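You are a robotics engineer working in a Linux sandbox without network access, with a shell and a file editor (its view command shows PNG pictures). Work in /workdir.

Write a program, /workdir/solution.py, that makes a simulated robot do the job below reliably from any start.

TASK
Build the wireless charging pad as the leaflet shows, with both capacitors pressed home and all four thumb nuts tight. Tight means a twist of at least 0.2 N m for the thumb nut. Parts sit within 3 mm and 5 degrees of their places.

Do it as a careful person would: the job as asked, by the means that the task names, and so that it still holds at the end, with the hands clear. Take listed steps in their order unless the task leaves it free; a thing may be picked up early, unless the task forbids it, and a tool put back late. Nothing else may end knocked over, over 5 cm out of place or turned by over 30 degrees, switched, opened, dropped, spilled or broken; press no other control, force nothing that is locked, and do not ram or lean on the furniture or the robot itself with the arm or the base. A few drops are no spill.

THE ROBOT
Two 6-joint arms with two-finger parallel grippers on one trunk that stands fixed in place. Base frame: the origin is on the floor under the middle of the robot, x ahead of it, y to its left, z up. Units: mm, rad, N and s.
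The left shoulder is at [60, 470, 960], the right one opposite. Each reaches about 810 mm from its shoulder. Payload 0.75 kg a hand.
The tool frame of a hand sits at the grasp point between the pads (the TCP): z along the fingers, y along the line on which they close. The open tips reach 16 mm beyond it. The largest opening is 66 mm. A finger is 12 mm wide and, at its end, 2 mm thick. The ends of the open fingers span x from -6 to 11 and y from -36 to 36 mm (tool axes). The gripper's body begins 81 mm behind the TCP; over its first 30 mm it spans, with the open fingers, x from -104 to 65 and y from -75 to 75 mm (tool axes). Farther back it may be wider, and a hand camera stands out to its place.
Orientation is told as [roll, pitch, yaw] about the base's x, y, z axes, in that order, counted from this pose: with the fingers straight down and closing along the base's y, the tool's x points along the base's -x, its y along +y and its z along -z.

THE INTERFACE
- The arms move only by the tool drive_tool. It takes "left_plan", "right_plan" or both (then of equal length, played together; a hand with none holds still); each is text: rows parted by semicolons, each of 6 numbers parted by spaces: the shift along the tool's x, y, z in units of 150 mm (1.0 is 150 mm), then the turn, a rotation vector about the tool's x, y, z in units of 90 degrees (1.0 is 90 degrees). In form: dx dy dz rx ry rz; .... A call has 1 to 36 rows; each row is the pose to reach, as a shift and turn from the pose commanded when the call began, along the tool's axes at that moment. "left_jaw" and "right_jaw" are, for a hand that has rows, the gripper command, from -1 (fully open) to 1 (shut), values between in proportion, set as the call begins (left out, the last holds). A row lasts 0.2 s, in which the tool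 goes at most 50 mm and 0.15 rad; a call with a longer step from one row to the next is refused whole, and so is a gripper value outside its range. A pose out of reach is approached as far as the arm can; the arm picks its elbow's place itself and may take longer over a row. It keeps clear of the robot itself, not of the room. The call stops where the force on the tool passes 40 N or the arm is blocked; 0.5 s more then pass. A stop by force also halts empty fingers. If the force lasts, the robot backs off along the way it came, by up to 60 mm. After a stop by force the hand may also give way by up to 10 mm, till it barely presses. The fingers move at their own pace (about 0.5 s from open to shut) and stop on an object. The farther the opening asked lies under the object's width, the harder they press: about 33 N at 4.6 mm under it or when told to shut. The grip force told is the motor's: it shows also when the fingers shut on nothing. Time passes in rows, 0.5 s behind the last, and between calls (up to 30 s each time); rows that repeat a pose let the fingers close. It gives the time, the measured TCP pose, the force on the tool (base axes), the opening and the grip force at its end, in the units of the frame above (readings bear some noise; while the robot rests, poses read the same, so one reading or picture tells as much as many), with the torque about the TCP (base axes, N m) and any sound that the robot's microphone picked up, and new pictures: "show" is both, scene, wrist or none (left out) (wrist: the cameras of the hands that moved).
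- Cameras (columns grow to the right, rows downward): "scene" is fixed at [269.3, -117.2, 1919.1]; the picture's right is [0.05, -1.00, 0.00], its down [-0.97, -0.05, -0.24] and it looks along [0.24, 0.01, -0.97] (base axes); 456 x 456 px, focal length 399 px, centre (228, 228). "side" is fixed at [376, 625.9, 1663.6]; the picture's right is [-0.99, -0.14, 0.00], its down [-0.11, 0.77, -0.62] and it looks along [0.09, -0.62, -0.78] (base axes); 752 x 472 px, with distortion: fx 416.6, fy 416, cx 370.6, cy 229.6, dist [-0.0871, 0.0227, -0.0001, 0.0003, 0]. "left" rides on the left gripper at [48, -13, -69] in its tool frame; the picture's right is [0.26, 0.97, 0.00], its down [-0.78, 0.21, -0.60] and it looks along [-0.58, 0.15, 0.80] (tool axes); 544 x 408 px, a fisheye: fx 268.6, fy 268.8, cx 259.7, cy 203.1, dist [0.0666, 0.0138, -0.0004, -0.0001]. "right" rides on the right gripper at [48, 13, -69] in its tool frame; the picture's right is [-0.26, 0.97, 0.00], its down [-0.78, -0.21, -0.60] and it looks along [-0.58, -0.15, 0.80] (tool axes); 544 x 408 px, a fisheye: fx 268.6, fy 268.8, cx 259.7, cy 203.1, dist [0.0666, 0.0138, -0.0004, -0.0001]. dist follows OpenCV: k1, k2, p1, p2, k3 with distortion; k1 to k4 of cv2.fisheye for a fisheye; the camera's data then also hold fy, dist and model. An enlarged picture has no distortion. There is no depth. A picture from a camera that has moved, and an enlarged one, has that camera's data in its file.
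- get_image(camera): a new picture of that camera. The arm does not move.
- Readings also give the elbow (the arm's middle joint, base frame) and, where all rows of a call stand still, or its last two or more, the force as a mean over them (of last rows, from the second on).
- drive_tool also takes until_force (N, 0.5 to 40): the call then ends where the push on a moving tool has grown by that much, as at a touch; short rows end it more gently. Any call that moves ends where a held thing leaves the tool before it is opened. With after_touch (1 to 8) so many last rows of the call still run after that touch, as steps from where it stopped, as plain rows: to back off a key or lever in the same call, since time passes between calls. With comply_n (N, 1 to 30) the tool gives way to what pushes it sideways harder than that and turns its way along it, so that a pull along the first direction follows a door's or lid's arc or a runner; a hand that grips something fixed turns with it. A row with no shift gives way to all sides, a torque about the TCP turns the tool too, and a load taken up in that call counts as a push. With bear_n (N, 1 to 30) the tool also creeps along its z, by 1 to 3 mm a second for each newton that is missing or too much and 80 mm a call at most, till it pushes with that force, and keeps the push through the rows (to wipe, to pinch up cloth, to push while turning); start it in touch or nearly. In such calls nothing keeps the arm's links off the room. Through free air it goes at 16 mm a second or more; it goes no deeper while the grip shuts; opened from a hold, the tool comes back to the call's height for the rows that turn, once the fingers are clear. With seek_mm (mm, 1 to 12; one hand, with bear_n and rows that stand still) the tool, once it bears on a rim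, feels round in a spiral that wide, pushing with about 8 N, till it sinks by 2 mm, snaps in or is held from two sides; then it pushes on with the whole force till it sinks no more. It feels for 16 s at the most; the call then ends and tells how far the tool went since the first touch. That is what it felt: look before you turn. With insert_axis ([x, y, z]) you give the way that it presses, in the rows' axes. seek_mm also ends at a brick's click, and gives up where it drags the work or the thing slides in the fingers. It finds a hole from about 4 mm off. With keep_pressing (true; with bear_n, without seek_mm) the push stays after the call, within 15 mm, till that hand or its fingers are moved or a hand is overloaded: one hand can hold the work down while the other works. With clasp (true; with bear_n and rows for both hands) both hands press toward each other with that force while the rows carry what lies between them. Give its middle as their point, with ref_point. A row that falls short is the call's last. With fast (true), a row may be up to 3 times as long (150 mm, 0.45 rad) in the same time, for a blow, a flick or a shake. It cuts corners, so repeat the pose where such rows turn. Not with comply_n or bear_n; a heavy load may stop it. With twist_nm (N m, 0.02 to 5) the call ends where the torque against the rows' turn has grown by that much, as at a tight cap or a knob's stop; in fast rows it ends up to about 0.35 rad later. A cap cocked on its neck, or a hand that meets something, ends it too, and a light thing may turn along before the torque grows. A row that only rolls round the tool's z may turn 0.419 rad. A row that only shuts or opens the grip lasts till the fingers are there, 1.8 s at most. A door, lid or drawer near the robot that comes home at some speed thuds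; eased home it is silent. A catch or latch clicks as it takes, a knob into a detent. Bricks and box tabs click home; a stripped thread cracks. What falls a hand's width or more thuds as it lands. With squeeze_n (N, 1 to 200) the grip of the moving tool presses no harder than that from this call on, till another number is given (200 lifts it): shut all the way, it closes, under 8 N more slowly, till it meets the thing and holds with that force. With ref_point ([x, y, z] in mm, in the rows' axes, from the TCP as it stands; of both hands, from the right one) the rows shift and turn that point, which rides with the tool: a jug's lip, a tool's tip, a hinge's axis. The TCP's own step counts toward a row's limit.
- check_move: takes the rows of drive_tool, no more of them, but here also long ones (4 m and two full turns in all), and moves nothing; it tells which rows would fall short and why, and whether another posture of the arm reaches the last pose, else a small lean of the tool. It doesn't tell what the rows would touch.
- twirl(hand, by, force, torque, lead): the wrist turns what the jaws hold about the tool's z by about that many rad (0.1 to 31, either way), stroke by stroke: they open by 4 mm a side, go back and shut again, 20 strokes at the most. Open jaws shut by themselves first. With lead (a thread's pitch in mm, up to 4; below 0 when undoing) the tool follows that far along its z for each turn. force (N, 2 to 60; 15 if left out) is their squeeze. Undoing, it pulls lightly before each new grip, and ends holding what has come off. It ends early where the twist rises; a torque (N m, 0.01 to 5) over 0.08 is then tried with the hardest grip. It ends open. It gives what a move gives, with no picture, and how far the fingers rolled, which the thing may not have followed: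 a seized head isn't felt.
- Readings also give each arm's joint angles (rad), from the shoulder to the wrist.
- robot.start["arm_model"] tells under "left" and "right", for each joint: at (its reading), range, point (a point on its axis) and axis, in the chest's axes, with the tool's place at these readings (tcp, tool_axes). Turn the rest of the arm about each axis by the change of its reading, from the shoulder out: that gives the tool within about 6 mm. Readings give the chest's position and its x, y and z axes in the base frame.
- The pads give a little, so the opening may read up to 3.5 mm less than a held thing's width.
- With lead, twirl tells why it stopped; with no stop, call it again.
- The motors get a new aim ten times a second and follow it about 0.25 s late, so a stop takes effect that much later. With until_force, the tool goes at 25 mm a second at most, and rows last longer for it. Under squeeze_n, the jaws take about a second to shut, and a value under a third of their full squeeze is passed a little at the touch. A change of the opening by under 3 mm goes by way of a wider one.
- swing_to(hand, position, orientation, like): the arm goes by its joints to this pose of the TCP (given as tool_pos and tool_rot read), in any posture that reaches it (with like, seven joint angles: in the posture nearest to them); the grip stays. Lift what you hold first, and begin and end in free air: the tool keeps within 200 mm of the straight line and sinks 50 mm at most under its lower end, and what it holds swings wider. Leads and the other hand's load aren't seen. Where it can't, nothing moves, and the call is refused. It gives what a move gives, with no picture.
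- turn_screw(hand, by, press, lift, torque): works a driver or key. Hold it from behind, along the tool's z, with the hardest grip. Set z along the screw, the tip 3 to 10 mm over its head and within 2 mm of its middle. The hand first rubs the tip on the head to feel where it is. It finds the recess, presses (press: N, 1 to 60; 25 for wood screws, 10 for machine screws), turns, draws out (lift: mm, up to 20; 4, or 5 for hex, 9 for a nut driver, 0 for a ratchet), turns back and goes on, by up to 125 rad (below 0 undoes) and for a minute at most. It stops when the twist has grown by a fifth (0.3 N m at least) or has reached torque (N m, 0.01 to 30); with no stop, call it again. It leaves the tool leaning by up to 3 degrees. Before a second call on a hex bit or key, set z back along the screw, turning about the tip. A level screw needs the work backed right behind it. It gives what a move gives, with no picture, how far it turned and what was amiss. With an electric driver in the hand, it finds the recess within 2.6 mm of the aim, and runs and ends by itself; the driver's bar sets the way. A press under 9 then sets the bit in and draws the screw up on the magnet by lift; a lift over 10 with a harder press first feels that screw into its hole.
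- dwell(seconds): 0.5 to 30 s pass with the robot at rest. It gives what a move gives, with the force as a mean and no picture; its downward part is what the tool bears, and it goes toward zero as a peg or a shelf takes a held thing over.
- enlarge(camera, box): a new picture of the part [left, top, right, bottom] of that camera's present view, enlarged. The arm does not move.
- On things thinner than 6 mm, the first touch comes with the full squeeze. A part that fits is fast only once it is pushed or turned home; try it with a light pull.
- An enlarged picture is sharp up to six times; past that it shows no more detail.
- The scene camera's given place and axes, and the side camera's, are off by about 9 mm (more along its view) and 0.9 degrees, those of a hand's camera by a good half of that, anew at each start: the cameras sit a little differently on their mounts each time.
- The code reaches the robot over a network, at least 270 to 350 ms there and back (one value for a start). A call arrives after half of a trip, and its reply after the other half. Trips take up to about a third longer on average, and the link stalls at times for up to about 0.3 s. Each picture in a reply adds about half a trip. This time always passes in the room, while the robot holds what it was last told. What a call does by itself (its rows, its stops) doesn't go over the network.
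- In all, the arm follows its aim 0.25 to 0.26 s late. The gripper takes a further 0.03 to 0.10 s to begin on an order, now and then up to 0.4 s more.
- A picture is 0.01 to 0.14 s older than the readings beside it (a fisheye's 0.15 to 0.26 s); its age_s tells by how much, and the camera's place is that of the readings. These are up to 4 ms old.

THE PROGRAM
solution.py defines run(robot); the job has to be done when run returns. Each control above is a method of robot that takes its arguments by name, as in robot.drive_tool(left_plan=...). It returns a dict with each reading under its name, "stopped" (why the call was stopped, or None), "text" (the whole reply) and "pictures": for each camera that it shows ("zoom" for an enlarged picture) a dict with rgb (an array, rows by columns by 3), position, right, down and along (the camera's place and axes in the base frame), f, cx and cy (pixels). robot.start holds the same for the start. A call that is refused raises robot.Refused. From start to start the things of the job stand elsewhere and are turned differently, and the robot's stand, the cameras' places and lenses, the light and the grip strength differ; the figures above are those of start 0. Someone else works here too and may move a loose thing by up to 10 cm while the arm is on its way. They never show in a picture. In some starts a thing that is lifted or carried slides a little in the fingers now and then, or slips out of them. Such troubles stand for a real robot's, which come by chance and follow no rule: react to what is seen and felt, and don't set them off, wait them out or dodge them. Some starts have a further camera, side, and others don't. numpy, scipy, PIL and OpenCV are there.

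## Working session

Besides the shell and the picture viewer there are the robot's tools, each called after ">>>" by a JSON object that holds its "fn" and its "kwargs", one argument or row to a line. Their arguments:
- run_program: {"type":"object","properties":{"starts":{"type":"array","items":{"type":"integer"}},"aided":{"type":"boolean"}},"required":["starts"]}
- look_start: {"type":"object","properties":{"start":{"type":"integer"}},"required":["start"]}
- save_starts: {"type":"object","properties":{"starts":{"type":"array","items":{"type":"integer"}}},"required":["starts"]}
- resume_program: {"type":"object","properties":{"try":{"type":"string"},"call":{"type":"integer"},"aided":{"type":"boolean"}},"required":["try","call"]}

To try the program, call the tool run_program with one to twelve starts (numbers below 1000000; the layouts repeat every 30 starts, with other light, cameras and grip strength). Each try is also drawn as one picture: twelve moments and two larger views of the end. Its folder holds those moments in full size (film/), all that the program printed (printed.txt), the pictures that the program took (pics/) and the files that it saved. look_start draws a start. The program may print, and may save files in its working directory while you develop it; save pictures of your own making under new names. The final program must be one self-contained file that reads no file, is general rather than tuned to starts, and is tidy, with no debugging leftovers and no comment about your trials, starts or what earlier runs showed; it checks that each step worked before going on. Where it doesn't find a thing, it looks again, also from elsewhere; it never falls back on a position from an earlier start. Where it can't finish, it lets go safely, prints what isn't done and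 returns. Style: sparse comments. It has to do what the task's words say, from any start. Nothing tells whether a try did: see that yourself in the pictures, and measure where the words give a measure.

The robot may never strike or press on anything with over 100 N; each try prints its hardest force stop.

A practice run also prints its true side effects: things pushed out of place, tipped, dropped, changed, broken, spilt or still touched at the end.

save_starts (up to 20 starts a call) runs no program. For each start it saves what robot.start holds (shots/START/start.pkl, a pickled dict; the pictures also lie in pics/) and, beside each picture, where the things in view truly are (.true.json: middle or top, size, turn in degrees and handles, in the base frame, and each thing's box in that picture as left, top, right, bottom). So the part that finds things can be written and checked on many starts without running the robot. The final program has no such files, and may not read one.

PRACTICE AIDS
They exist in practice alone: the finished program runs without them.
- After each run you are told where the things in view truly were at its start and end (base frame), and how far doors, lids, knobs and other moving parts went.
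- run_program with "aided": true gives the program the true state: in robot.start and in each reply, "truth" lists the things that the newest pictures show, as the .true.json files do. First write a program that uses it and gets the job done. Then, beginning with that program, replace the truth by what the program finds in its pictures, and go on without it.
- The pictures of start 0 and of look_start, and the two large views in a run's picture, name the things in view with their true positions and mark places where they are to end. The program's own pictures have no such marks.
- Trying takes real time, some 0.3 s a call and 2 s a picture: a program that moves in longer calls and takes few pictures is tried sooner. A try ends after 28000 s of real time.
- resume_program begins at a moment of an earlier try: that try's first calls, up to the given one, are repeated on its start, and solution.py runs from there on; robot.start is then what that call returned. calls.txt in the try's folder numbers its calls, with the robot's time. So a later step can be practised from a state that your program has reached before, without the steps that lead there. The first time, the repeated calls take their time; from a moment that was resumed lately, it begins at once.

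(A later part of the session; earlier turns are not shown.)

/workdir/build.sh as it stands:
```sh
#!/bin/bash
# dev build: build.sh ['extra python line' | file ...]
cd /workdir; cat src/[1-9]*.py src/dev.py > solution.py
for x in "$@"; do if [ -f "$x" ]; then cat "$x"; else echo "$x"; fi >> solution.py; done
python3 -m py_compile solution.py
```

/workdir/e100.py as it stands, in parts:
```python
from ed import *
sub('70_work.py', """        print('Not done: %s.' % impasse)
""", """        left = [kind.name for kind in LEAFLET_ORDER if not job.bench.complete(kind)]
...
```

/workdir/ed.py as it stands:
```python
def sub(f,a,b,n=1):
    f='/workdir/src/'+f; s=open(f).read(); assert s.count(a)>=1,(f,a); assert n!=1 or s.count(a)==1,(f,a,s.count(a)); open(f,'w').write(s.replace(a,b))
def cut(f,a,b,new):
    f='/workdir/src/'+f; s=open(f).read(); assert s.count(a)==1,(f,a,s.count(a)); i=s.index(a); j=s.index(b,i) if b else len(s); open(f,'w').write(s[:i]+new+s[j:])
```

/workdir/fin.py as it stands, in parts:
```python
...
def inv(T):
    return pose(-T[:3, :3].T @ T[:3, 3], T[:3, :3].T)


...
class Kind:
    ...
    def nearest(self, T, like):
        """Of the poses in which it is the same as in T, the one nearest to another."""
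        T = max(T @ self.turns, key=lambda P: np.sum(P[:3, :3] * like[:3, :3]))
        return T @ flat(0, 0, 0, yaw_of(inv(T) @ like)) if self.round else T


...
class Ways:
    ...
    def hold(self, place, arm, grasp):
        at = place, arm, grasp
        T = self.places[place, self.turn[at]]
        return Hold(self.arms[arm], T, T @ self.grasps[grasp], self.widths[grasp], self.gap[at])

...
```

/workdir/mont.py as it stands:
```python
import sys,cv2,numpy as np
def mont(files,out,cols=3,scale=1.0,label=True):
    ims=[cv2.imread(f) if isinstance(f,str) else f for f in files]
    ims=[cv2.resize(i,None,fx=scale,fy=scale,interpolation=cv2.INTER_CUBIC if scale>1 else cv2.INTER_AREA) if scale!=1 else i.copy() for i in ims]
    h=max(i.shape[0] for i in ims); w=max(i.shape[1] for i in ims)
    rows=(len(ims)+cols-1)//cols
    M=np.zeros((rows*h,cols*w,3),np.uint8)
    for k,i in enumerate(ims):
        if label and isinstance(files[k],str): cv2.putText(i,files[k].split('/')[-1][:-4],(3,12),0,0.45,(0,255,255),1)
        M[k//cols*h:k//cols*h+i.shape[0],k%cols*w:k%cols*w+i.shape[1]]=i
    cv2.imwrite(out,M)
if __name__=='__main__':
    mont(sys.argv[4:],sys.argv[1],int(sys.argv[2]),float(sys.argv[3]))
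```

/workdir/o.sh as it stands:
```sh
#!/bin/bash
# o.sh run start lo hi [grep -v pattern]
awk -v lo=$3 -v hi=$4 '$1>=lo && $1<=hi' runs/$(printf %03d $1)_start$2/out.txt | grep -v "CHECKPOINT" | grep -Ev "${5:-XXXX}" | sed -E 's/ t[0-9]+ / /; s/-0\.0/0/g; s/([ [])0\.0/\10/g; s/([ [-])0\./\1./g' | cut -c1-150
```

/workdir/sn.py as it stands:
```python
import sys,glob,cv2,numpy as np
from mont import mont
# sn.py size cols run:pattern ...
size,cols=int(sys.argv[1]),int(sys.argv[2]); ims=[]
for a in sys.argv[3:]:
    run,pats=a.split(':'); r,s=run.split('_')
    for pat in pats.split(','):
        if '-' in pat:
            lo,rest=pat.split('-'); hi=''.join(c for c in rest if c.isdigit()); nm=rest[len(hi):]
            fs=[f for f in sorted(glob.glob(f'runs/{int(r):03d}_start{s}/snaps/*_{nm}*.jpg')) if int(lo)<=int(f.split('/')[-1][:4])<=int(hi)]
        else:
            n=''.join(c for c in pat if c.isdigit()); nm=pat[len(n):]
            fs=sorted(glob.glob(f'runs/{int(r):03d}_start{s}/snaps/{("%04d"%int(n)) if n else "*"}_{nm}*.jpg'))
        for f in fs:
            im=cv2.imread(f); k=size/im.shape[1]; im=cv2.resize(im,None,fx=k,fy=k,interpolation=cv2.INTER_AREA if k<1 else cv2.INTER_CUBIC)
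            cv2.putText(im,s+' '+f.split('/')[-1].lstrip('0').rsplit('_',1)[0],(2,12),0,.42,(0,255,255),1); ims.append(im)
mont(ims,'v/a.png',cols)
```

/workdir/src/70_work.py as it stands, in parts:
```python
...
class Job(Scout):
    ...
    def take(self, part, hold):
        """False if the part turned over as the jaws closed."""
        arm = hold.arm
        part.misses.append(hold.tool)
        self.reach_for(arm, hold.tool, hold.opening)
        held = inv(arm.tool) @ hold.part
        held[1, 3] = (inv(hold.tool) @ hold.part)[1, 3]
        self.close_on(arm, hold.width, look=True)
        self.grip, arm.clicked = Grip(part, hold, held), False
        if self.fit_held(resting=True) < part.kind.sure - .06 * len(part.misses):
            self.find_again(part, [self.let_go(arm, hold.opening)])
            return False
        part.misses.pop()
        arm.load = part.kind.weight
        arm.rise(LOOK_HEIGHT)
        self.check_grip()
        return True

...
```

```bash
cd /workdir && ./o.sh 30 86 340 372 'base' | head -50; echo; ./o.sh 30 69 519 560 | head -40; echo ------; ./o.sh 30 85 232 292 'base' | head -90; python3 sn.py 300 5 30_86:154-188held 30_86:194-197refit
```

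```text
340 routes ferrite bar [1000.0]
343 refit ferrite bar .76 563 False [0 0 0 .7 -.1 .3] 
343 routes ferrite bar [1000.0]
343 TROUBLE a ferrite bar is out of reach
345 routes ferrite bar [1000.0]
348 refit ferrite bar .70 607 False [-.3 -.1 .4 -.8 0 -.5] 
348 routes ferrite bar [1000.0]
348 TROUBLE a ferrite bar is out of reach
350 routes ferrite bar [1000.0]
353 refit ferrite bar .64 669 False [-.2 -.1 .6 .4 0 .3] 
353 routes ferrite bar [26.1]
353 routes ferrite bar [26.1]
353 carry ferrite bar l(779,528,745 t2) w50 l39 q0.50 g8 -> l(479,437,751 t0) w50 l38 q1.02 g8 stop
356 refit ferrite bar .80 307 False [.3 .1 -.5 .8 .8 .4] 
357 home l -1 [1.9 -1.8 .4 -.2 -.1 -.2] bias [-.6 .9 6.4 -.6 -.4 -.5] q2 .48
358 home l -1 [3.5 -.9 3.3 .1 -.4 -.1] bias [-.6 .9 6.4 -.6 -.4 -.5] q2 .47
359 home l -1 [2.2 -.9 .4 0 .1 -.4] bias [-.6 .9 6.4 -.6 -.4 -.5] q2 .46
360 reached [1.2 -1.0 .4 .1 .1 -.3]
361 shut 51.00 of 50 24.70
361 held .33/0.29 137 px 1.0 NEW [0 0 -.6 0 .4 0] w 51.0
364 held .27/0.23 137 px .3 NEW [.2 -.1 -.3 0 .6 -.1] w 51.0
365 home l -1 [1.0 .8 .6 .2 .3 0] bias [-1.1 -1.2 8.5 -1.4 -2.5 -1.8] q2 1.02
366 down [1.2 .9 .6 .1 .2 -.2]
369 refit ferrite bar .78 192 True [1.8 .4 .1 0 0 -15.0] 
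369 routes ferrite bar [.2]
369 carry ferrite bar l(482,438,751 t0) w15 l6 q1.67 g9 -> l(467,80,757 t0) w15 l6 q0.86 g9 seat
370 refit ferrite bar .75 215 True [.5 -.9 -.1 -.1 0 -.1] 
371 home l 1 [1.2 .6 -.9 0 .3 .1] bias [-1.8 -1.3 4.1 1.8 -4.8 -2.8] q2 1.65
372 home l 1 [.9 -.2 -.5 .1 .2 .1] bias [-1.4 -3.1 6.2 .9 -6.9 -1.2] q2 1.66

521 base .58 700 [.2 -.2 .7 .1 0 .1]
521 base .64 700 [.6 -.9 .1 0 -.1 .5]
521 inspect thumb nut .65 416 [0 -.1 6.8 -.7 1.1 0]
521 tighten left 41 lean 0
523 base .51 445 [-.5 .1 .1 .1 -.1 0]
523 nut .32 200 seen 6.42 expected 6.75
524 home l 1 [0 .3 -.5 .2 0 0] bias [.2 -1.7 .9 .7 .8 .5] q2 1.18
525 reached [0 0 .6 .1 0 .1]
526 spun 41 [-.7 1.7 .7 .4 .3 .3] g 8
527 base .44 321 [0 -.2 0 .1 0 0]
527 nut .26 200 seen .44 expected 5.92
528 spun 41 [.7 1.0 -.4 .2 .1 .5] g 9
529 base .43 323 [-.1 -.2 .3 .1 -.1 .1]
529 nut .27 200 seen 3.76 expected 5.08
530 spun 41 [1.5 .9 -.5 0 -.1 .2] g 9
531 base .44 324 [.3 .3 .1 .1 0 0]
531 nut .33 200 seen 5.06 expected 4.25
532 spun 41 [.5 .9 -.8 .1 0 .3] g 9
533 base .43 328 [0 -.1 -.2 0 0 -.1]
533 nut .35 200 seen 4.01 expected 3.42
534 spun 41 [.6 .8 0 0 -.1 .1] g 7
535 base .45 327 [-.6 -.2 .1 .1 0 .1]
535 nut .33 198 seen -.68 expected 2.58
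536 spun 41 [1.5 1.0 0 .2 0 .5] g 6
537 base .44 327 [.4 .3 -.2 0 0 -.1]
537 nut .36 200 seen 2.05 expected 1.75
538 spun 41 [1.5 .2 .7 .1 -.1 .2] g 6
539 base .44 321 [-.6 -.4 -.9 0 -.1 -.3]
539 nut .60 200 seen 2.21 expected .92
540 TROUBLE stopped in row 21 (left hand): the held thing left the tool; the commanded pose is now the measured one
543 tighten left 41 lean 0
545 base .53 403 [0 .4 .3 .1 -.1 .5]
545 nut .33 200 seen 05 expected .27
546 home l 1 [.2 0 .2 -.1 .1 -.1] bias [-.3 -1.5 .9 1.7 1.0 -.8] q2 1.18
547 reached [-.2 .8 -.4 0 .1 0]
548 shut 23.20 of 24.70 32.70
555 clinch 8 41 38 22 12 45 44 31 tight g 32 [-5.3 -2.3 -.1 0 .4 .3]
558 base .70 700 [0 .7 0 .1 .1 -.6]
558 nut .69 202 seen .46 expected 00
558 routes thumb nut [1.6]
------
232 inspect capacitor .85 430 [-.2 .2 -.2 -.1 -1.1 .3]
232 routes capacitor [7.3]
232 carry capacitor l(362,450,764 t32) w20 l26 q1.99 g9 -> l(523,-4,773 t0) w20 l38 q0.67 g9 seat
234 refit capacitor .84 550 False [.1 -1.0 -.2 -1.2 -.1 .3] .61
235 home l 1 [-1.6 -.9 -2.0 0 .5 -.2] bias [.9 .3 .3 -.5 1.9 -.3] q2 1.99
236 home l 1 [-1.0 -.3 -1.1 -.1 .3 .1] bias [.8 -1.0 0 -.1 1.6 -.3] q2 1.99
237 reached [-1.2 -1.1 -.1 -.3 .1 0]
238 shut 19.00 of 20 32.50
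238 held .87/0.45 123 px 2.5 NEW [-.8 -.2 -.3 -.3 -.9 -.1] w 19.0
238 skew [-.5 .8] [.1 -.1 -.4 -.2 .5 -.2]
240 held .82/0.83 130 px 1.5  [-.1 .1 -.7 -.2 -1.1 0] w 19.0
241 home l -1 [.9 -1.8 1.5 -.3 .1 -.1] bias [.8 .1 5.6 .2 -.9 3.0] q2 .66
241 held .81/0.78 124 px 1.3  [-.1 0 -.6 -.3 -.8 .1] w 19.0
241 lined up [0 0] [.8 -1.7 11.6 -.3 .1 -.3]
242 home l -1 [1.1 -1.4 2.9 -.2 -.3 -.1] bias [1.1 -.1 7.7 -.8 -2.0 4.0] q2 .67
242 held .82/0.80 124 px 1.1  [-.1 .1 -.5 -.2 -.6 .1] w 19.0
242 lined up [0 0] [1.0 -1.8 13.3 -.1 -.4 -.2]
243 home l -1 [1.7 -.8 1.5 .1 0 0] bias [1.2 -2.2 9.8 -2.9 -4.1 6.1] q2 .66
243 held .84/0.82 122 px 1.0  [-.1 .1 -.4 -.2 -.5 .1] w 18.7
243 lined up [0 0] [1.6 -.7 11.1 .1 0 .2]
244 home l -1 [3.4 -2.1 5.7 -.5 -.7 0] bias [1.0 -2.2 11.9 -2.8 -4.5 6.0] q2 .66
244 held .83/0.79 122 px 1.3  [-.1 0 -.7 -.2 -.7 .1] w 18.7
244 lined up [0 0] [3.4 -2.1 15.6 -.5 -.7 0]
245 press [2.6 -1.0 4.6 -.7 -.8 0] [-2.3 1.4 1.8]
246 press [2.8 -1.0 4.4 -.8 -.8 -.2] [-.9 -.4 6.3]
247 press [2.9 -1.1 4.2 -.8 -.9 -.1] [1.7 -.4 10.2]
248 press [2.9 -1.0 4.1 -.8 -.8 -.2] [3.0 -2.4 13.5]
249 press [2.6 -.7 4.0 -.7 -.9 -.1] [7.5 -5.7 15.9]
250 press [2.1 -.3 3.7 -.7 -1.2 -.5] [8.4 -7.6 18.3]
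251 press [1.7 -.1 3.5 -.6 -1.0 -.5] [.2 -1.0 22.2]
253 held .84/0.75 124 px .7  [.1 .1 -.5 -.2 .4 .2] w 18.7
254 home l -1 [1.2 -.9 .9 0 -.2 -.1] bias [1.1 -3.9 14.0 -4.7 -6.2 7.6] q2 .66
254 held .84/0.74 124 px .7  [.1 .2 -.3 -.2 .3 .2] w 18.7
254 lined up [0 0] [1.3 -.9 11.2 .1 -.2 0]
255 home l -1 [.4 -1.3 2.3 -.3 -.4 0] bias [1.7 -2.4 13.0 -3.9 -4.1 6.1] q2 .68
255 held .85/0.62 126 px 3.0 NEW [-1.4 .1 .7 0 -2.3 .1] w 18.7
255 lined up [0 0] [.4 -1.4 11.4 2.0 -.4 -.1]
256 home l -1 [.9 0 1.9 .1 -.3 0] bias [1.8 -1.4 13.7 -5.9 -4.1 7.4] q2 .72
256 held .82/0.81 126 px .4  [0 0 -.1 0 -.5 -.1] w 18.7
256 lined up [0 0] [1.1 .3 11.5 .1 -.3 .1]
257 home l -1 [.5 .5 1.0 -.3 0 .1] bias [1.0 -.4 12.0 -3.8 -3.3 5.3] q2 .72
257 held .81/0.82 126 px .4  [0 0 -.2 -.1 -.5 0] w 18.7
257 lined up [0 0] [.4 .2 11.0 -.3 0 0]
258 press [1.2 1.6 5.2 -.4 -.1 .2] [-8.5 6.8 4.2]
259 press [1.6 1.3 5.0 -.5 -.3 .2] [-.7 .8 7.4]
260 press [1.6 1.2 4.9 -.3 -.4 -.1] [-6.4 3.9 10.8]
261 press [1.6 1.1 4.8 -.3 -.6 -.3] [3.9 -2.8 12.8]
262 press [1.9 1.1 4.7 -.4 -.6 -.2] [4.0 -2.1 15.7]
263 press [1.6 1.3 4.6 -.3 -.6 -.4] [-.5 -.8 18.9]
264 press [1.4 1.3 4.3 -.1 -.6 -.4] [4.7 -4.7 21.5]
266 held .83/0.81 127 px .4  [.3 0 -.3 0 .1 0] w 18.7
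267 home l -1 [1.3 -.3 1.8 -.1 -.1 .1] bias [.7 -.4 14.0 -4.0 -4.0 6.1] q2 .72
267 held .80/0.80 127 px .4  [.3 0 -.3 0 .3 0] w 18.7
267 lined up [0 0] [1.1 -.2 12.1 -.1 -.1 0]
268 home l -1 [-.2 -.5 .1 .1 .2 .2] bias [1.1 -.7 14.7 -5.0 -4.2 8.2] q2 .72
268 held .79/0.78 127 px .8  [.3 0 -.3 0 .8 0] w 18.7
268 lined up [0 0] [-.1 -.7 10.0 .1 .2 .2]
269 press [0 -.2 5.2 -.2 -.1 .1] [-3.1 2.0 1.9]
270 press [-.9 .1 4.2 -.1 0 -.1] [-7.5 5.2 5.8]
271 press [-.8 .1 3.8 -.4 -.1 .1] [4.2 -4.1 10.0]
272 press [-1.0 .3 3.7 -.3 0 0] [-5.1 2.7 12.6]
273 press [-.6 3.3 .8 .2 .3 -.1] [-4.2 1.7 15.0]
274 press [-.4 3.3 .7 .2 .3 -.1] [1.7 -.6 18.5]
275 press [-.4 3.5 .6 .3 .1 0] [5.9 -4.5 20.5]
277 held .81/0.49 122 px 3.3 NEW [1.3 0 -.9 -.2 3.3 0] w 18.7
278 home l -1 [-.1 -.8 1.0 -.1 -.1 -.3] bias [1.2 -.9 16.2 -4.4 -5.5 6.5] q2 .72
278 held .81/0.81 123 px .2  [0 0 .1 0 .2 0] w 18.7
278 lined up [0 .6] [-.2 -1.2 11.4 0 -.2 -.5]
279 home l -1 [1.0 -.6 2.1 -.2 -.3 0] bias [1.2 -.1 16.7 -4.2 -4.7 6.0] q2 .73
279 held .81/0.81 122 px .1  [0 0 .1 0 .1 0] w 18.7
279 lined up [0 .6] [.8 -.8 12.0 -.1 -.3 .1]
280 home l -1 [.2 1.2 -1.2 0 .2 .1] bias [.5 -.6 16.2 -3.6 -5.0 5.5] q2 .73
280 held .82/0.82 122 px .3  [-.1 0 0 0 -.4 0] w 18.7
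280 lined up [0 .6] [.4 1.3 8.7 0 .2 .1]
281 home l -1 [-.9 -.4 -.7 .1 .1 .1] bias [1.2 -.5 15.4 -4.3 -4.3 7.2] q2 .73
281 held .82/0.81 122 px .5  [0 0 .2 -.1 .4 -.1] w 18.7
281 lined up [0 .6] [-1.0 -.5 9.8 .2 .1 0]
282 press [-.5 2.3 6.0 0 -.2 .1] [-5.8 5.3 3.7]
283 press [-.4 2.4 5.8 -.1 0 0] [-7.0 5.7 8.2]
284 press [-.8 2.2 5.0 -.2 0 -.3] [-4.2 3.5 10.3]
285 press [-1.1 2.2 3.7 -.2 0 -.4] [-3.1 0 11.7]
286 press [-1.5 1.8 .4 .1 -.2 -.5] [6.9 -6.0 13.0]
287 press [-1.7 1.9 .3 .2 -.3 -.4] [1.9 -2.5 16.1]
288 HEARD snap
288 press [-1.6 1.9 .2 .3 -.4 -.3] [3.4 -3.9 18.0]
292 inspect capacitor .87 411 [-.3 .6 .3 -2.1 -2.1 .1]
292 routes spacer [1.3 .5 0 0]
292 carry spacer l(462,258,765 t0) w16 l0 q1.43 g9 -> l(468,134,771 t0) w16 l0 q0.99 g9 seat
```

View /workdir/v/a.png

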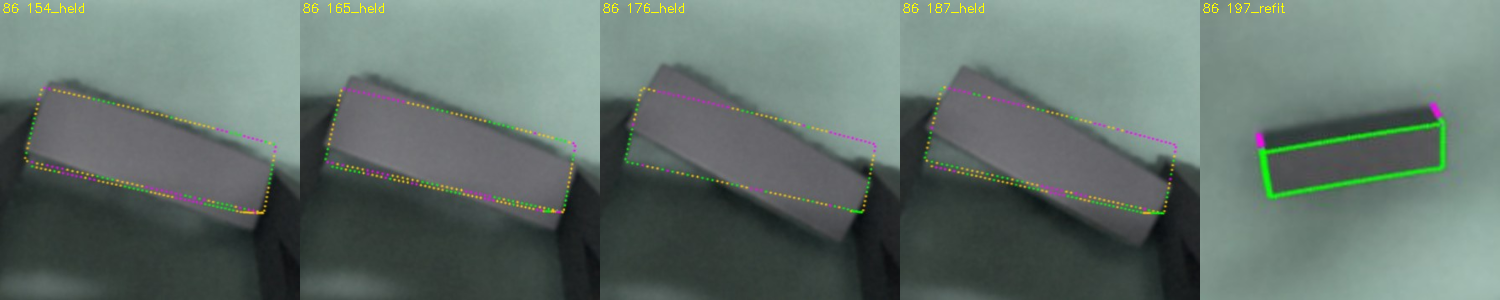

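```bash
cd /workdir && ls -lt x*.py | head -20; for f in x11.py x12.py x13.py x14.py x15.py; do echo "=== $f"; head -60 $f; done; ls runs | grep -E "start(6|36|66|13|43|73)$"
```

```text
-rw-r--r-- 1 agent agent 1518 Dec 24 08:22 x16.py
-rw-r--r-- 1 agent agent 3438 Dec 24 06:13 x15.py
-rw-r--r-- 1 agent agent 2278 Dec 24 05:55 x14.py
-rw-r--r-- 1 agent agent 1401 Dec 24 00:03 x13.py
-rw-r--r-- 1 agent agent  832 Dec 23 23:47 x12.py
-rw-r--r-- 1 agent agent  493 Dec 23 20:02 x11.py
-rw-r--r-- 1 agent agent 4358 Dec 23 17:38 x7.py
-rw-r--r-- 1 agent agent 1770 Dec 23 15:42 xlib.py
=== x11.py
import pickle,sys,glob,numpy as np
np.set_printoptions(precision=2,suppress=True,linewidth=200)
K=np.array([1,1,1,1000,1000,1000]); A=[]
for f in sorted(glob.glob(f'runs/{sys.argv[1]}_*/exp.pkl')):
    out,bias=pickle.load(open(f,'rb')); print(f,(bias*K).round(1).tolist()); A+=out
for v in sorted({o[1] for o in A}):
    for it in (0,1,2,3,-1,-2):
        E=np.array([o[5]*K for o in A if o[1]==v and o[2]==it and o[0]>2])
        if len(E): print(v,it,len(E),'mean',E.mean(0),'sd',E.std(0))
=== x12.py
def run(robot):
    job = Job(robot); rng = np.random.default_rng(1); out = []
    for arm in job.arms: arm.sync()
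    for arm in job.arms: job.park(arm)
    for arm in job.arms:
        n = 0
        while n < 170:
            p = np.array([rng.uniform(255, 380), rng.uniform(-130, 560) * outward(arm), rng.uniform(755, 930)])
            T = tool_at(p, rng.uniform(-PI, PI), rng.uniform(-.9, .9), rng.uniform(-.2, .2)); w = p - HAND * T[:3, 2]
            if strain(arm, T) >= NEVER or min(w[0], apply(T, PALM)[:, 0].min() + 40) > 215: continue
            at, _, _ = between(arm.side, arm.tool, T)
            r = robot.check_move(**{arm.side + '_plan': arm.rows_for([at(t) for t in (.25, .5, .75, 1)])}); n += 1
            out.append((arm.side, T, r['text']))
        job.park(arm)
    pickle.dump(out, open('body.pkl', 'wb'))
=== x13.py
def probe(job, nut):
    if not nut.tight: return
    bench = job.bench
    arm, stroke = bench.best_stroke(job.arms, nut)
    def go():
        base, _ = job.sight_nut(nut, job.visit(arm, raised(bench.base @ stroke[0], LOOK_HEIGHT), jaw=66.))
        job.reach_for(arm, base @ stroke[0], NUT_WIDTH + 14)
        job.close_on(arm, NUT_WIDTH)
        return list(base @ stroke)
    for twist in (.2, .26, .32, .4):
        poses = go(); q = arm.q[5]
        try:
            arm.follow(poses[1:9], twist_nm=twist)
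            log('PROBE', twist, 'no stop', np.array(arm.reply[arm.side + '_moment']) * 100)
            job.let_go(arm, NUT_WIDTH + 14)
            break
        except Stopped as e:
            log('PROBE', twist, 'turned %.0f' % ((arm.q[5] - q) / DEG), e, np.array(arm.reply[arm.side + '_moment']) * 100)
            job.recover()
    if stroke[0][2, 2] < -.998 and getattr(job, 'twirls', 0) < 2:
        job.twirls = getattr(job, 'twirls', 0) + 1
        go()
        r = job.robot.twirl(hand=arm.side, by=1., lead=1., torque=[.3, .22][job.twirls % 2]); arm.note(r)
        log('TWIRL', [.3, .22][job.twirls % 2], r['stopped'], [l for l in r['text'].split('\n') if not l.startswith(('left', 'right', 'chest', 'time'))])
        arm.aim, arm.synced = arm.read.copy(), False
        job.recover()
STAGES = lambda s: [SPACER, COVER, NUT] if s in (0, 2, 7, 16) else [CAPACITOR]
CAP = 1700
=== x14.py
def build(self):
    bench = self.bench; no = int(os.getcwd().split('start')[-1])
    self.persist(lambda: all(arm.synced for arm in self.arms), lambda: [arm.sync() for arm in self.arms], 3, 'x')
    self.persist(lambda: bench.fixtures, self.get_bearings, 4, 'y')
    part = max(bench.loose(NUT), key=lambda p: p.pose[2, 3] + 100 * (not p.flat)); part.flat = False
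    order, across = {13: ('rock twist', 1), 43: ('rock twist', 0), 73: ('twist rock', 1), 6: ('rock twist', 1), 36: ('rock twist', 0), 66: ('none twist rock', 0)}[no]
    rim = np.array([0, 1., 0]) if no % 30 == 13 else np.array([1., 0, 0]); checkpoint(self)
    arm = self.arms[1]; best = None
    for k in range(3):
        relief = bench.relief(part); tools = (part.pose @ NUT.turns[:, None] @ NUT.grasps[None]).reshape(-1, 4, 4); tools = tools[tools[:, 2, 2] < -.85]
        costs = strain(arm, tools) + np.tile(NUT.costs, 24)[(part.pose @ NUT.turns[:, None] @ NUT.grasps[None]).reshape(-1, 4, 4)[:, 2, 2] < -.85] + 8 * np.abs(np.abs(tools[:, :3, 1] @ rim) - (not across))
        room, gaps = crowding(relief, tools, np.full(len(tools), NUT_WIDTH)); i = (costs + room).argmin()
        hold = Hold(arm, part.pose, tools[i], NUT_WIDTH, gaps[i]); log('hold', show(hold), (costs + room)[i], tools[i][:3, 1], inv(part.pose) @ apply(tools[i], PINCH)[[0, 1, 2, 2]] * 0)
        if self.approach(part, hold): break
    self.reach_for(arm, hold.tool, hold.opening); self.close_on(arm, hold.width, look=True); T = arm.tool; foot = apply(hold.part, (0, 0, -7))
    F = lambda: (np.array(arm.reply['right_wrist_force']), np.array(arm.reply['right_moment']) * 10, 'w', arm.width)
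    for method in order.split():
        for size in (1, 1.7):
            axis = unit(np.cross(T[:3, 1], UP)) if method == 'rock' else UP
            for a in (1, -1, 0) if method != 'none' else ():
                goal = raised(about(foot, rot_exp(axis * a * size * (.22 if method == 'rock' else .45))) @ T, 4)
                arm.move(goal, 8., look=True); log(method, size, a, difference(arm.tool, goal) * K, *F())
            arm.move(raised(T, 20), 8., look=True); log('lifted', difference(arm.tool, T) * K, *F())
            arm.move(raised(T, 2), 8.)
    arm.move(raised(T, 1), 8.); self.let_go(arm, hold.opening)
Job.build = build
=== x15.py
def pry(self, no):
    bench, arm = self.bench, self.arms[1]
    part = max(bench.loose(NUT), key=lambda p: p.pose[2, 3] + 100 * (not p.flat)); part.flat = False
    inward = bench.fixtures[TRAYS[1]][:3, 0 if no % 30 == 13 else 1]
    for side in ([1, -1, 1, -1] if no < 30 else [-1, 1, -1, 1]):
        for k in range(2):
            tip = apply(part.pose, (0, 0, 7)) + side * 10. * inward
            tools = np.array([pose(tip, rot_z(np.arctan2(inward[1], inward[0]) + a) @ DOWN) @ pose(-PINCH) for a in (PI / 2, -PI / 2)])
            tool = tools[strain(arm, tools).argmin()]
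            if k == 0:
                views = [self.side_view(arm, part, raised(tool, 45)), self.visit(arm, raised(tool, 45), jaw=66.)]
                if not self.refit(part, views): return
        log('PRY', side, where(part.pose), part.pose[:3, 2] * 10)
        self.reach_for(arm, raised(tool, 2), 0.); arm.sink(4, look=True)
        try:
            for k in range(9):
                arm.push_harder(-4.5 * UP); log('push', difference(arm.tool, tool) * K, np.array(arm.reply['right_wrist_force']))
                if k in (4, 7): arm.drive([arm.aim], look=True)
                if arm.tool[2, 3] < tool[2, 3] - 7 or arm.reply['right_wrist_force'][2] > 33: break
        except Stopped as e: log('stopped', e)
        arm.drive([arm.aim], look=True)
        arm.rise(50)
        if not arm.synced: arm.sync()
    self.refit(part, [self.side_view(arm, part, raised(tool, 45)), self.visit(arm, raised(tool, 45), jaw=66.)])


def flip(self, no):
    bench, arms = self.bench, self.arms
    for part in sorted(bench.loose(NUT), key=lambda p: gap(p.pose, flat(380, -330, 0)))[:1]:
        for want in (0, -1):
            relief = bench.relief()
            places, prices = parking_places(relief, bench.surfaces(), NUT, [lambda p: np.linalg.norm(p - part.pose[:3, 3], axis=1) / 100], 4)
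            places = places[np.abs(places[:, 2, 2] - want) < .1]; stops, pick = Ways(arms, relief, NUT, places), bench.ways_to_take(arms, part)
            total = pick.cost.min(0) + NUT.costs + stops.cost; stop, *by = np.unravel_index(total.argmin(), total.shape)
            log('FLIP', want, total.min()); self.carry(part, pick.best(*by), stops.hold(stop, *by))
            part = min(bench.loose(NUT), key=lambda p: gap(p.pose, places[stop]))
        part.pose = tidy(NUT, part.pose @ HALF_TURNS[2])
    others = [p for p in bench.loose(NUT) if p is not part]
    real = Bench.loose; Bench.loose = lambda s, kind=None: [p for p in real(s, kind) if p not in others or kind is None]
    self.persist(lambda: len(bench.free_seats(NUT)) < 4, lambda: self.mount_next(NUT), 10, 'no nut')


def build(self):
    bench = self.bench; no = int(os.getcwd().split('start')[-1])
    self.persist(lambda: all(arm.synced for arm in self.arms), lambda: [arm.sync() for arm in self.arms], 3, 'x')
    self.persist(lambda: bench.fixtures, self.get_bearings, 4, 'y'); checkpoint(self)
    if no % 30 in (6, 13): return pry(self, no)
    self.place_base(15)
    if no % 30 not in (0, 4, 26, 28): return flip(self, no)
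    self.persist(lambda: bench.complete(COIL), lambda: self.mount_next(COIL), 6, 'coil')
    if no == 0: return self.persist(lambda: bench.complete(CAPACITOR), lambda: self.mount_next(CAPACITOR), 10, 'cap')
    real = Bench.free_seats; Bench.free_seats = lambda s, kind: [] if kind is CAPACITOR else real(s, kind)
    self.place_base(15)
Job.build = build
CAP = 700
010_start13
010_start6
021_start6
023_start13
023_start6
024_start43
025_start13
025_start36
025_start43
025_start6
025_start66
025_start73
026_start13
026_start36
026_start43
026_start6
```

```bash
cd /workdir && for r in 025_start13 025_start6 025_start66 026_start13 026_start6; do echo "== $r"; grep -E "found thumb|hold|lifted|PRY|refit|rock|twist|push" runs/$r/out.txt | cut -c1-170 | awk 'NR<=22'; done; python3 sn.py 380 4 25_13:1-60refit 25_6:1-60refit 26_13:1-45refit 26_6:1-45refit
```

```text
== 025_start13
32 t124 found thumb nut 0.72/1.68 (400,-357,747 t0) 0.70/1.62 (458,-216,752 t0) 0.68/1.59 (468,-334,752 t0) 0.65/1.50 (431,-274,754 t7)
32 t124 hold r(431,-274,754 t7) w25 l2 q1.59 g9 0.08 [-1.0 -0.0 0.0] [-0.0 0.0 -0.0 0.0]
34 t144 refit thumb nut 0.80 412 False [0.4 0.4 0.1 0.8 -0.8 0.1] 
38 t153 rock 1 1 [-1.1 0.0 -3.2 -0.3 -0.1 0.3] [-7.6 -2.1 -0.7] [-1.2 -4.9 -0.9] w 24.70
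39 t156 rock 1 -1 [1.5 -0.6 0.1 0.1 -0.0 -0.6] [7.3 3.8 -4.9] [-0.1 4.4 -0.9] w 24.30
40 t158 rock 1 0 [-1.9 -0.1 -1.0 -0.3 0.3 0.3] [-6.7 -2.3 2.1] [-0.3 -2.7 0.1] w 23.90
41 t160 lifted [-1.8 -0.1 16.2 -0.3 0.5 0.2] [1.6 1.4 -9.5] [0.2 -1.6 0.5] w 23.90
== 025_start6
32 t123 found thumb nut 0.73/1.71 (414,-207,747 t0) 0.76/1.65 (397,-39,747 t0) 0.67/1.55 (463,-376,753 t7) 0.66/1.43 (395,-277,747 t0)
32 t123 hold r(463,-376,753 t7) w25 l1 q1.64 g9 0.03 [0.0 1.0 0.0] [-0.0 0.0 -0.0 0.0]
34 t143 refit thumb nut 0.78 416 False [-0.4 0.5 -0.4 -0.4 2.6 0.1] 
38 t153 rock 1 1 [-0.4 0.7 -1.8 -0.1 -0.1 0.6] [7.0 2.2 -4.7] [-4.6 0.5 0.5] w 24.80
39 t155 rock 1 -1 [-0.9 -2.3 -0.5 0.4 0.4 -1.0] [-6.5 -3.4 1.4] [5.1 0.6 -1.0] w 24.20
40 t157 rock 1 0 [-0.2 -0.6 -0.1 -0.4 -0.0 0.1] [5.9 0.8 -3.4] [-2.8 0.5 -0.4] w 23.90
41 t160 lifted [-1.9 -0.3 14.7 -0.2 0.7 0.0] [-0.3 0.8 -8.8] [-1.4 -0.6 -0.7] w 23.90
== 025_start66
32 t123 found thumb nut 0.71/1.65 (414,-206,747 t0) 0.58/1.47 (463,-376,753 t4) 0.69/1.46 (397,-38,747 t0) 0.59/1.25 (394,-277,747 t0)
32 t123 hold r(463,-376,753 t4) w25 l4 q1.63 g9 0.88 [-1.0 -0.3 0.0] [-0.0 0.0 -0.0 0.0]
34 t143 refit thumb nut 0.77 412 False [-0.3 0.2 -0.1 -2.0 6.7 0.4] 
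34 t143 hold r(462,-376,753 t8) w25 l10 q1.48 g9 1.73 [-1.0 -0.1 0.1] [0.0 -0.0 -0.0 0.0]
36 t154 refit thumb nut 0.79 403 False [0.4 0.3 -0.6 1.6 -0.7 -0.2] 
40 t163 lifted [-3.0 -0.4 13.9 -0.2 1.1 -0.0] [-0.3 0.0 -9.5] [-0.5 0.1 1.0] w 24.00
42 t167 lifted [-0.2 1.4 16.3 -0.0 0.3 0.1] [5.2 -0.1 -8.6] [-0.7 1.5 1.4] w 24.00
44 t171 twist 1 1 [-0.1 -1.2 -2.3 -0.0 0.1 -0.9] [6.9 1.8 -4.6] [-0.6 0.9 -3.5] w 23.80
45 t175 twist 1 -1 [-1.2 4.4 -1.3 -0.0 0.4 1.1] [-4.8 1.3 0.6] [0.9 1.4 4.6] w 23.40
46 t177 twist 1 0 [-0.6 3.9 -0.7 0.2 -0.1 0.4] [6.4 2.4 -4.5] [0.1 0.8 -0.3] w 21.00
== 026_start13
32 t123 found thumb nut 0.72/1.68 (400,-357,747 t0) 0.71/1.63 (458,-216,752 t0) 0.68/1.60 (468,-334,752 t0) 0.59/1.45 (431,-274,754 t7)
34 t146 refit thumb nut 0.83 412 False [0.5 0.3 -0.1 1.1 -0.7 0.1] 
34 t146 PRY 1 (432,-273,754 t6) [0.1 1.0 10.0]
39 t159 push [-0.2 -0.3 0.4 0.0 -0.2 -0.4] [0.8 -0.3 16.7]
40 t160 push [-0.5 -0.2 0.6 0.0 -0.1 -0.4] [0.3 -0.6 20.6]
41 t161 push [-0.4 -0.3 0.4 -0.0 -0.3 -0.4] [5.7 1.9 22.4]
42 t163 push [-0.3 -0.2 0.2 0.0 -0.4 -0.4] [5.3 1.4 28.6]
43 t164 push [-0.1 -0.3 -0.0 0.0 -0.5 -0.4] [7.6 2.2 34.5]
48 t182 refit thumb nut 0.73 410 False [-0.7 -0.1 0.1 -0.2 -4.1 0.4] 
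48 t182 PRY -1 (431,-273,754 t7) [-0.6 1.0 9.9]
52 t190 push [-0.5 -0.2 0.8 -0.1 -0.1 -0.3] [0.7 0.7 13.7]
53 t192 push [-0.6 -0.4 0.5 -0.1 -0.1 -0.3] [2.6 0.8 21.5]
54 t193 push [-0.8 -0.4 0.3 -0.1 -0.3 -0.3] [4.3 1.7 25.9]
55 t195 push [-0.7 -0.5 0.5 -0.1 -0.3 -0.1] [4.0 0.6 28.7]
56 t196 push [-0.9 -0.5 0.3 -0.1 -0.3 -0.4] [5.0 0.8 31.2]
58 t199 push [-1.1 -0.6 -0.0 -0.0 -0.3 -0.3] [6.4 2.6 36.5]
62 t213 refit thumb nut 0.78 416 False [0.5 -0.0 -0.4 -2.6 3.2 -0.6] 
62 t213 PRY 1 (431,-273,754 t8) [-0.0 1.5 9.9]
66 t222 push [0.5 -0.3 0.8 -0.2 0.1 -0.0] [1.9 1.6 14.4]
67 t223 push [0.7 -0.3 0.5 -0.2 -0.1 -0.1] [2.3 0.8 19.9]
68 t224 push [1.1 -0.2 0.2 -0.0 -0.6 0.0] [6.2 2.7 24.8]
69 t226 push [1.0 -0.2 0.1 -0.0 -0.7 -0.2] [6.1 2.1 28.0]
== 026_start6
32 t124 found thumb nut 0.74/1.72 (414,-207,747 t0) 0.74/1.64 (397,-39,747 t0) 0.68/1.56 (463,-376,753 t7) 0.64/1.40 (394,-277,747 t0)
34 t147 refit thumb nut 0.80 416 False [-0.4 0.2 -0.3 -0.4 2.8 0.1] 
34 t147 PRY 1 (462,-376,753 t10) [1.7 -0.1 9.8]
38 t156 push [-0.2 0.2 1.5 -0.2 -0.2 -0.1] [1.1 -0.1 16.9]
39 t158 push [-0.1 0.2 1.3 -0.2 -0.3 -0.1] [3.0 0.5 20.5]
40 t159 push [-0.3 0.2 1.1 -0.2 -0.3 -0.1] [2.0 0.3 23.3]
41 t161 push [-0.4 0.4 0.8 -0.1 -0.3 -0.1] [5.1 1.0 28.7]
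42 t162 push [-0.5 0.4 0.3 -0.1 -0.3 -0.2] [6.8 1.1 34.3]
47 t178 refit thumb nut 0.83 416 False [-0.9 0.2 0.7 -2.7 0.8 0.5] 
47 t178 PRY -1 (461,-376,754 t11) [1.9 0.4 9.8]
51 t187 push [0.3 0.7 1.2 0.1 -0.4 -0.2] [0.4 -0.1 11.0]
52 t188 push [0.3 0.7 1.0 0.1 -0.4 -0.2] [4.7 1.0 16.8]
53 t190 push [0.2 0.6 0.8 0.1 -0.4 -0.2] [5.2 0.8 20.4]
54 t191 push [0.1 0.6 0.5 0.1 -0.3 -0.2] [5.1 -1.3 26.2]
55 t192 push [-0.1 0.4 -0.0 -0.0 -0.3 -0.3] [5.3 1.4 30.9]
57 t196 push [-0.5 0.0 -0.5 -0.0 -0.2 -0.3] [10.8 1.6 35.4]
61 t210 refit thumb nut 0.81 414 False [-1.6 -0.4 0.4 3.0 -2.0 -0.5] 
61 t210 PRY 1 (460,-376,754 t9) [1.5 -0.1 9.9]
65 t219 push [1.0 0.6 0.3 -0.2 -0.3 0.2] [0.3 -1.8 13.2]
66 t221 push [0.9 0.9 -0.2 -0.2 -0.5 0.1] [2.5 -0.1 17.9]
67 t222 push [0.8 0.9 -0.4 -0.2 -0.5 0.1] [3.8 0.9 19.7]
68 t224 push [0.7 1.0 -0.7 -0.1 -0.3 0.2] [7.9 1.7 25.2]
```

View /workdir/v/a.png

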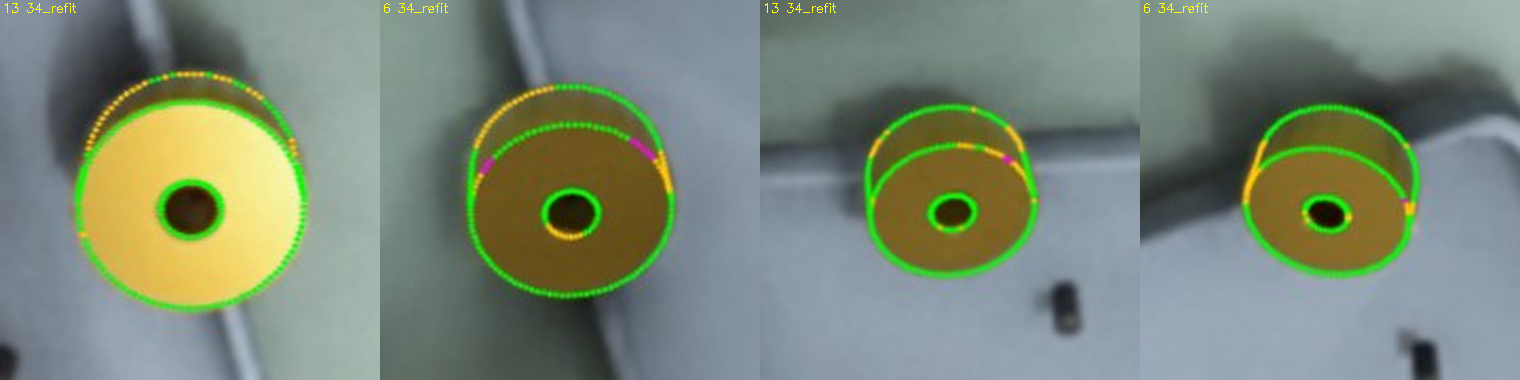

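```bash
cd /workdir && cat > e101.py <<'EOF'
from ed import *
sub('70_work.py', """        held = inv(arm.tool) @ hold.part
        held[1, 3] =""", """        if hold.width > 30:
            # Taken askew by its ends, a part stays askew.
            hold.part = part.kind.nearest(part.pose, hold.part)
        held = inv(arm.tool) @ hold.part
        held[1, 3] =""")
EOF
PYTHONPATH=. python3 e101.py; ls runs/030_start62 | head -20; ls runs/030_start62/pics | head -5; ls runs/030_start62/pics | wc -l; sed -n '1,3p;200,203p;380,384p' runs/030_start62/calls.txt | cut -c1-400; grep -c snap runs/030_start62/calls.txt; df -h /workdir | tail -1; du -sh runs
```

```text
calls.txt
film
film.png
log.pkl
out.txt
pics
printed.txt
snaps
solution.py
000_left.json
000_left.png
000_right.json
000_right.png
000_scene.json
526
1 0.9 s swing_to
2 1.9 s swing_to
3 5.7 s drive_tool
200 634.2 s drive_tool
201 635.6 s drive_tool
202 636.9 s drive_tool
203 638.1 s drive_tool
380 1145.1 s drive_tool
381 1151.3 s drive_tool
382 1155.9 s drive_tool
383 1162.2 s drive_tool
384 1166.7 s drive_tool
0
/dev/vda        252G   13G   69G  16% /
12G	runs
```

```bash
cd /workdir && ./build.sh 'CAP = 3400' && python3 lint.py | grep -v "unused local"
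```

```text
never used: ['LAST', '_', 'load_log', 'persistent_id', 'persistent_load', 'pic_of', 'run', 't0', 'tag']
unknown attrs: ['__dict__']
```

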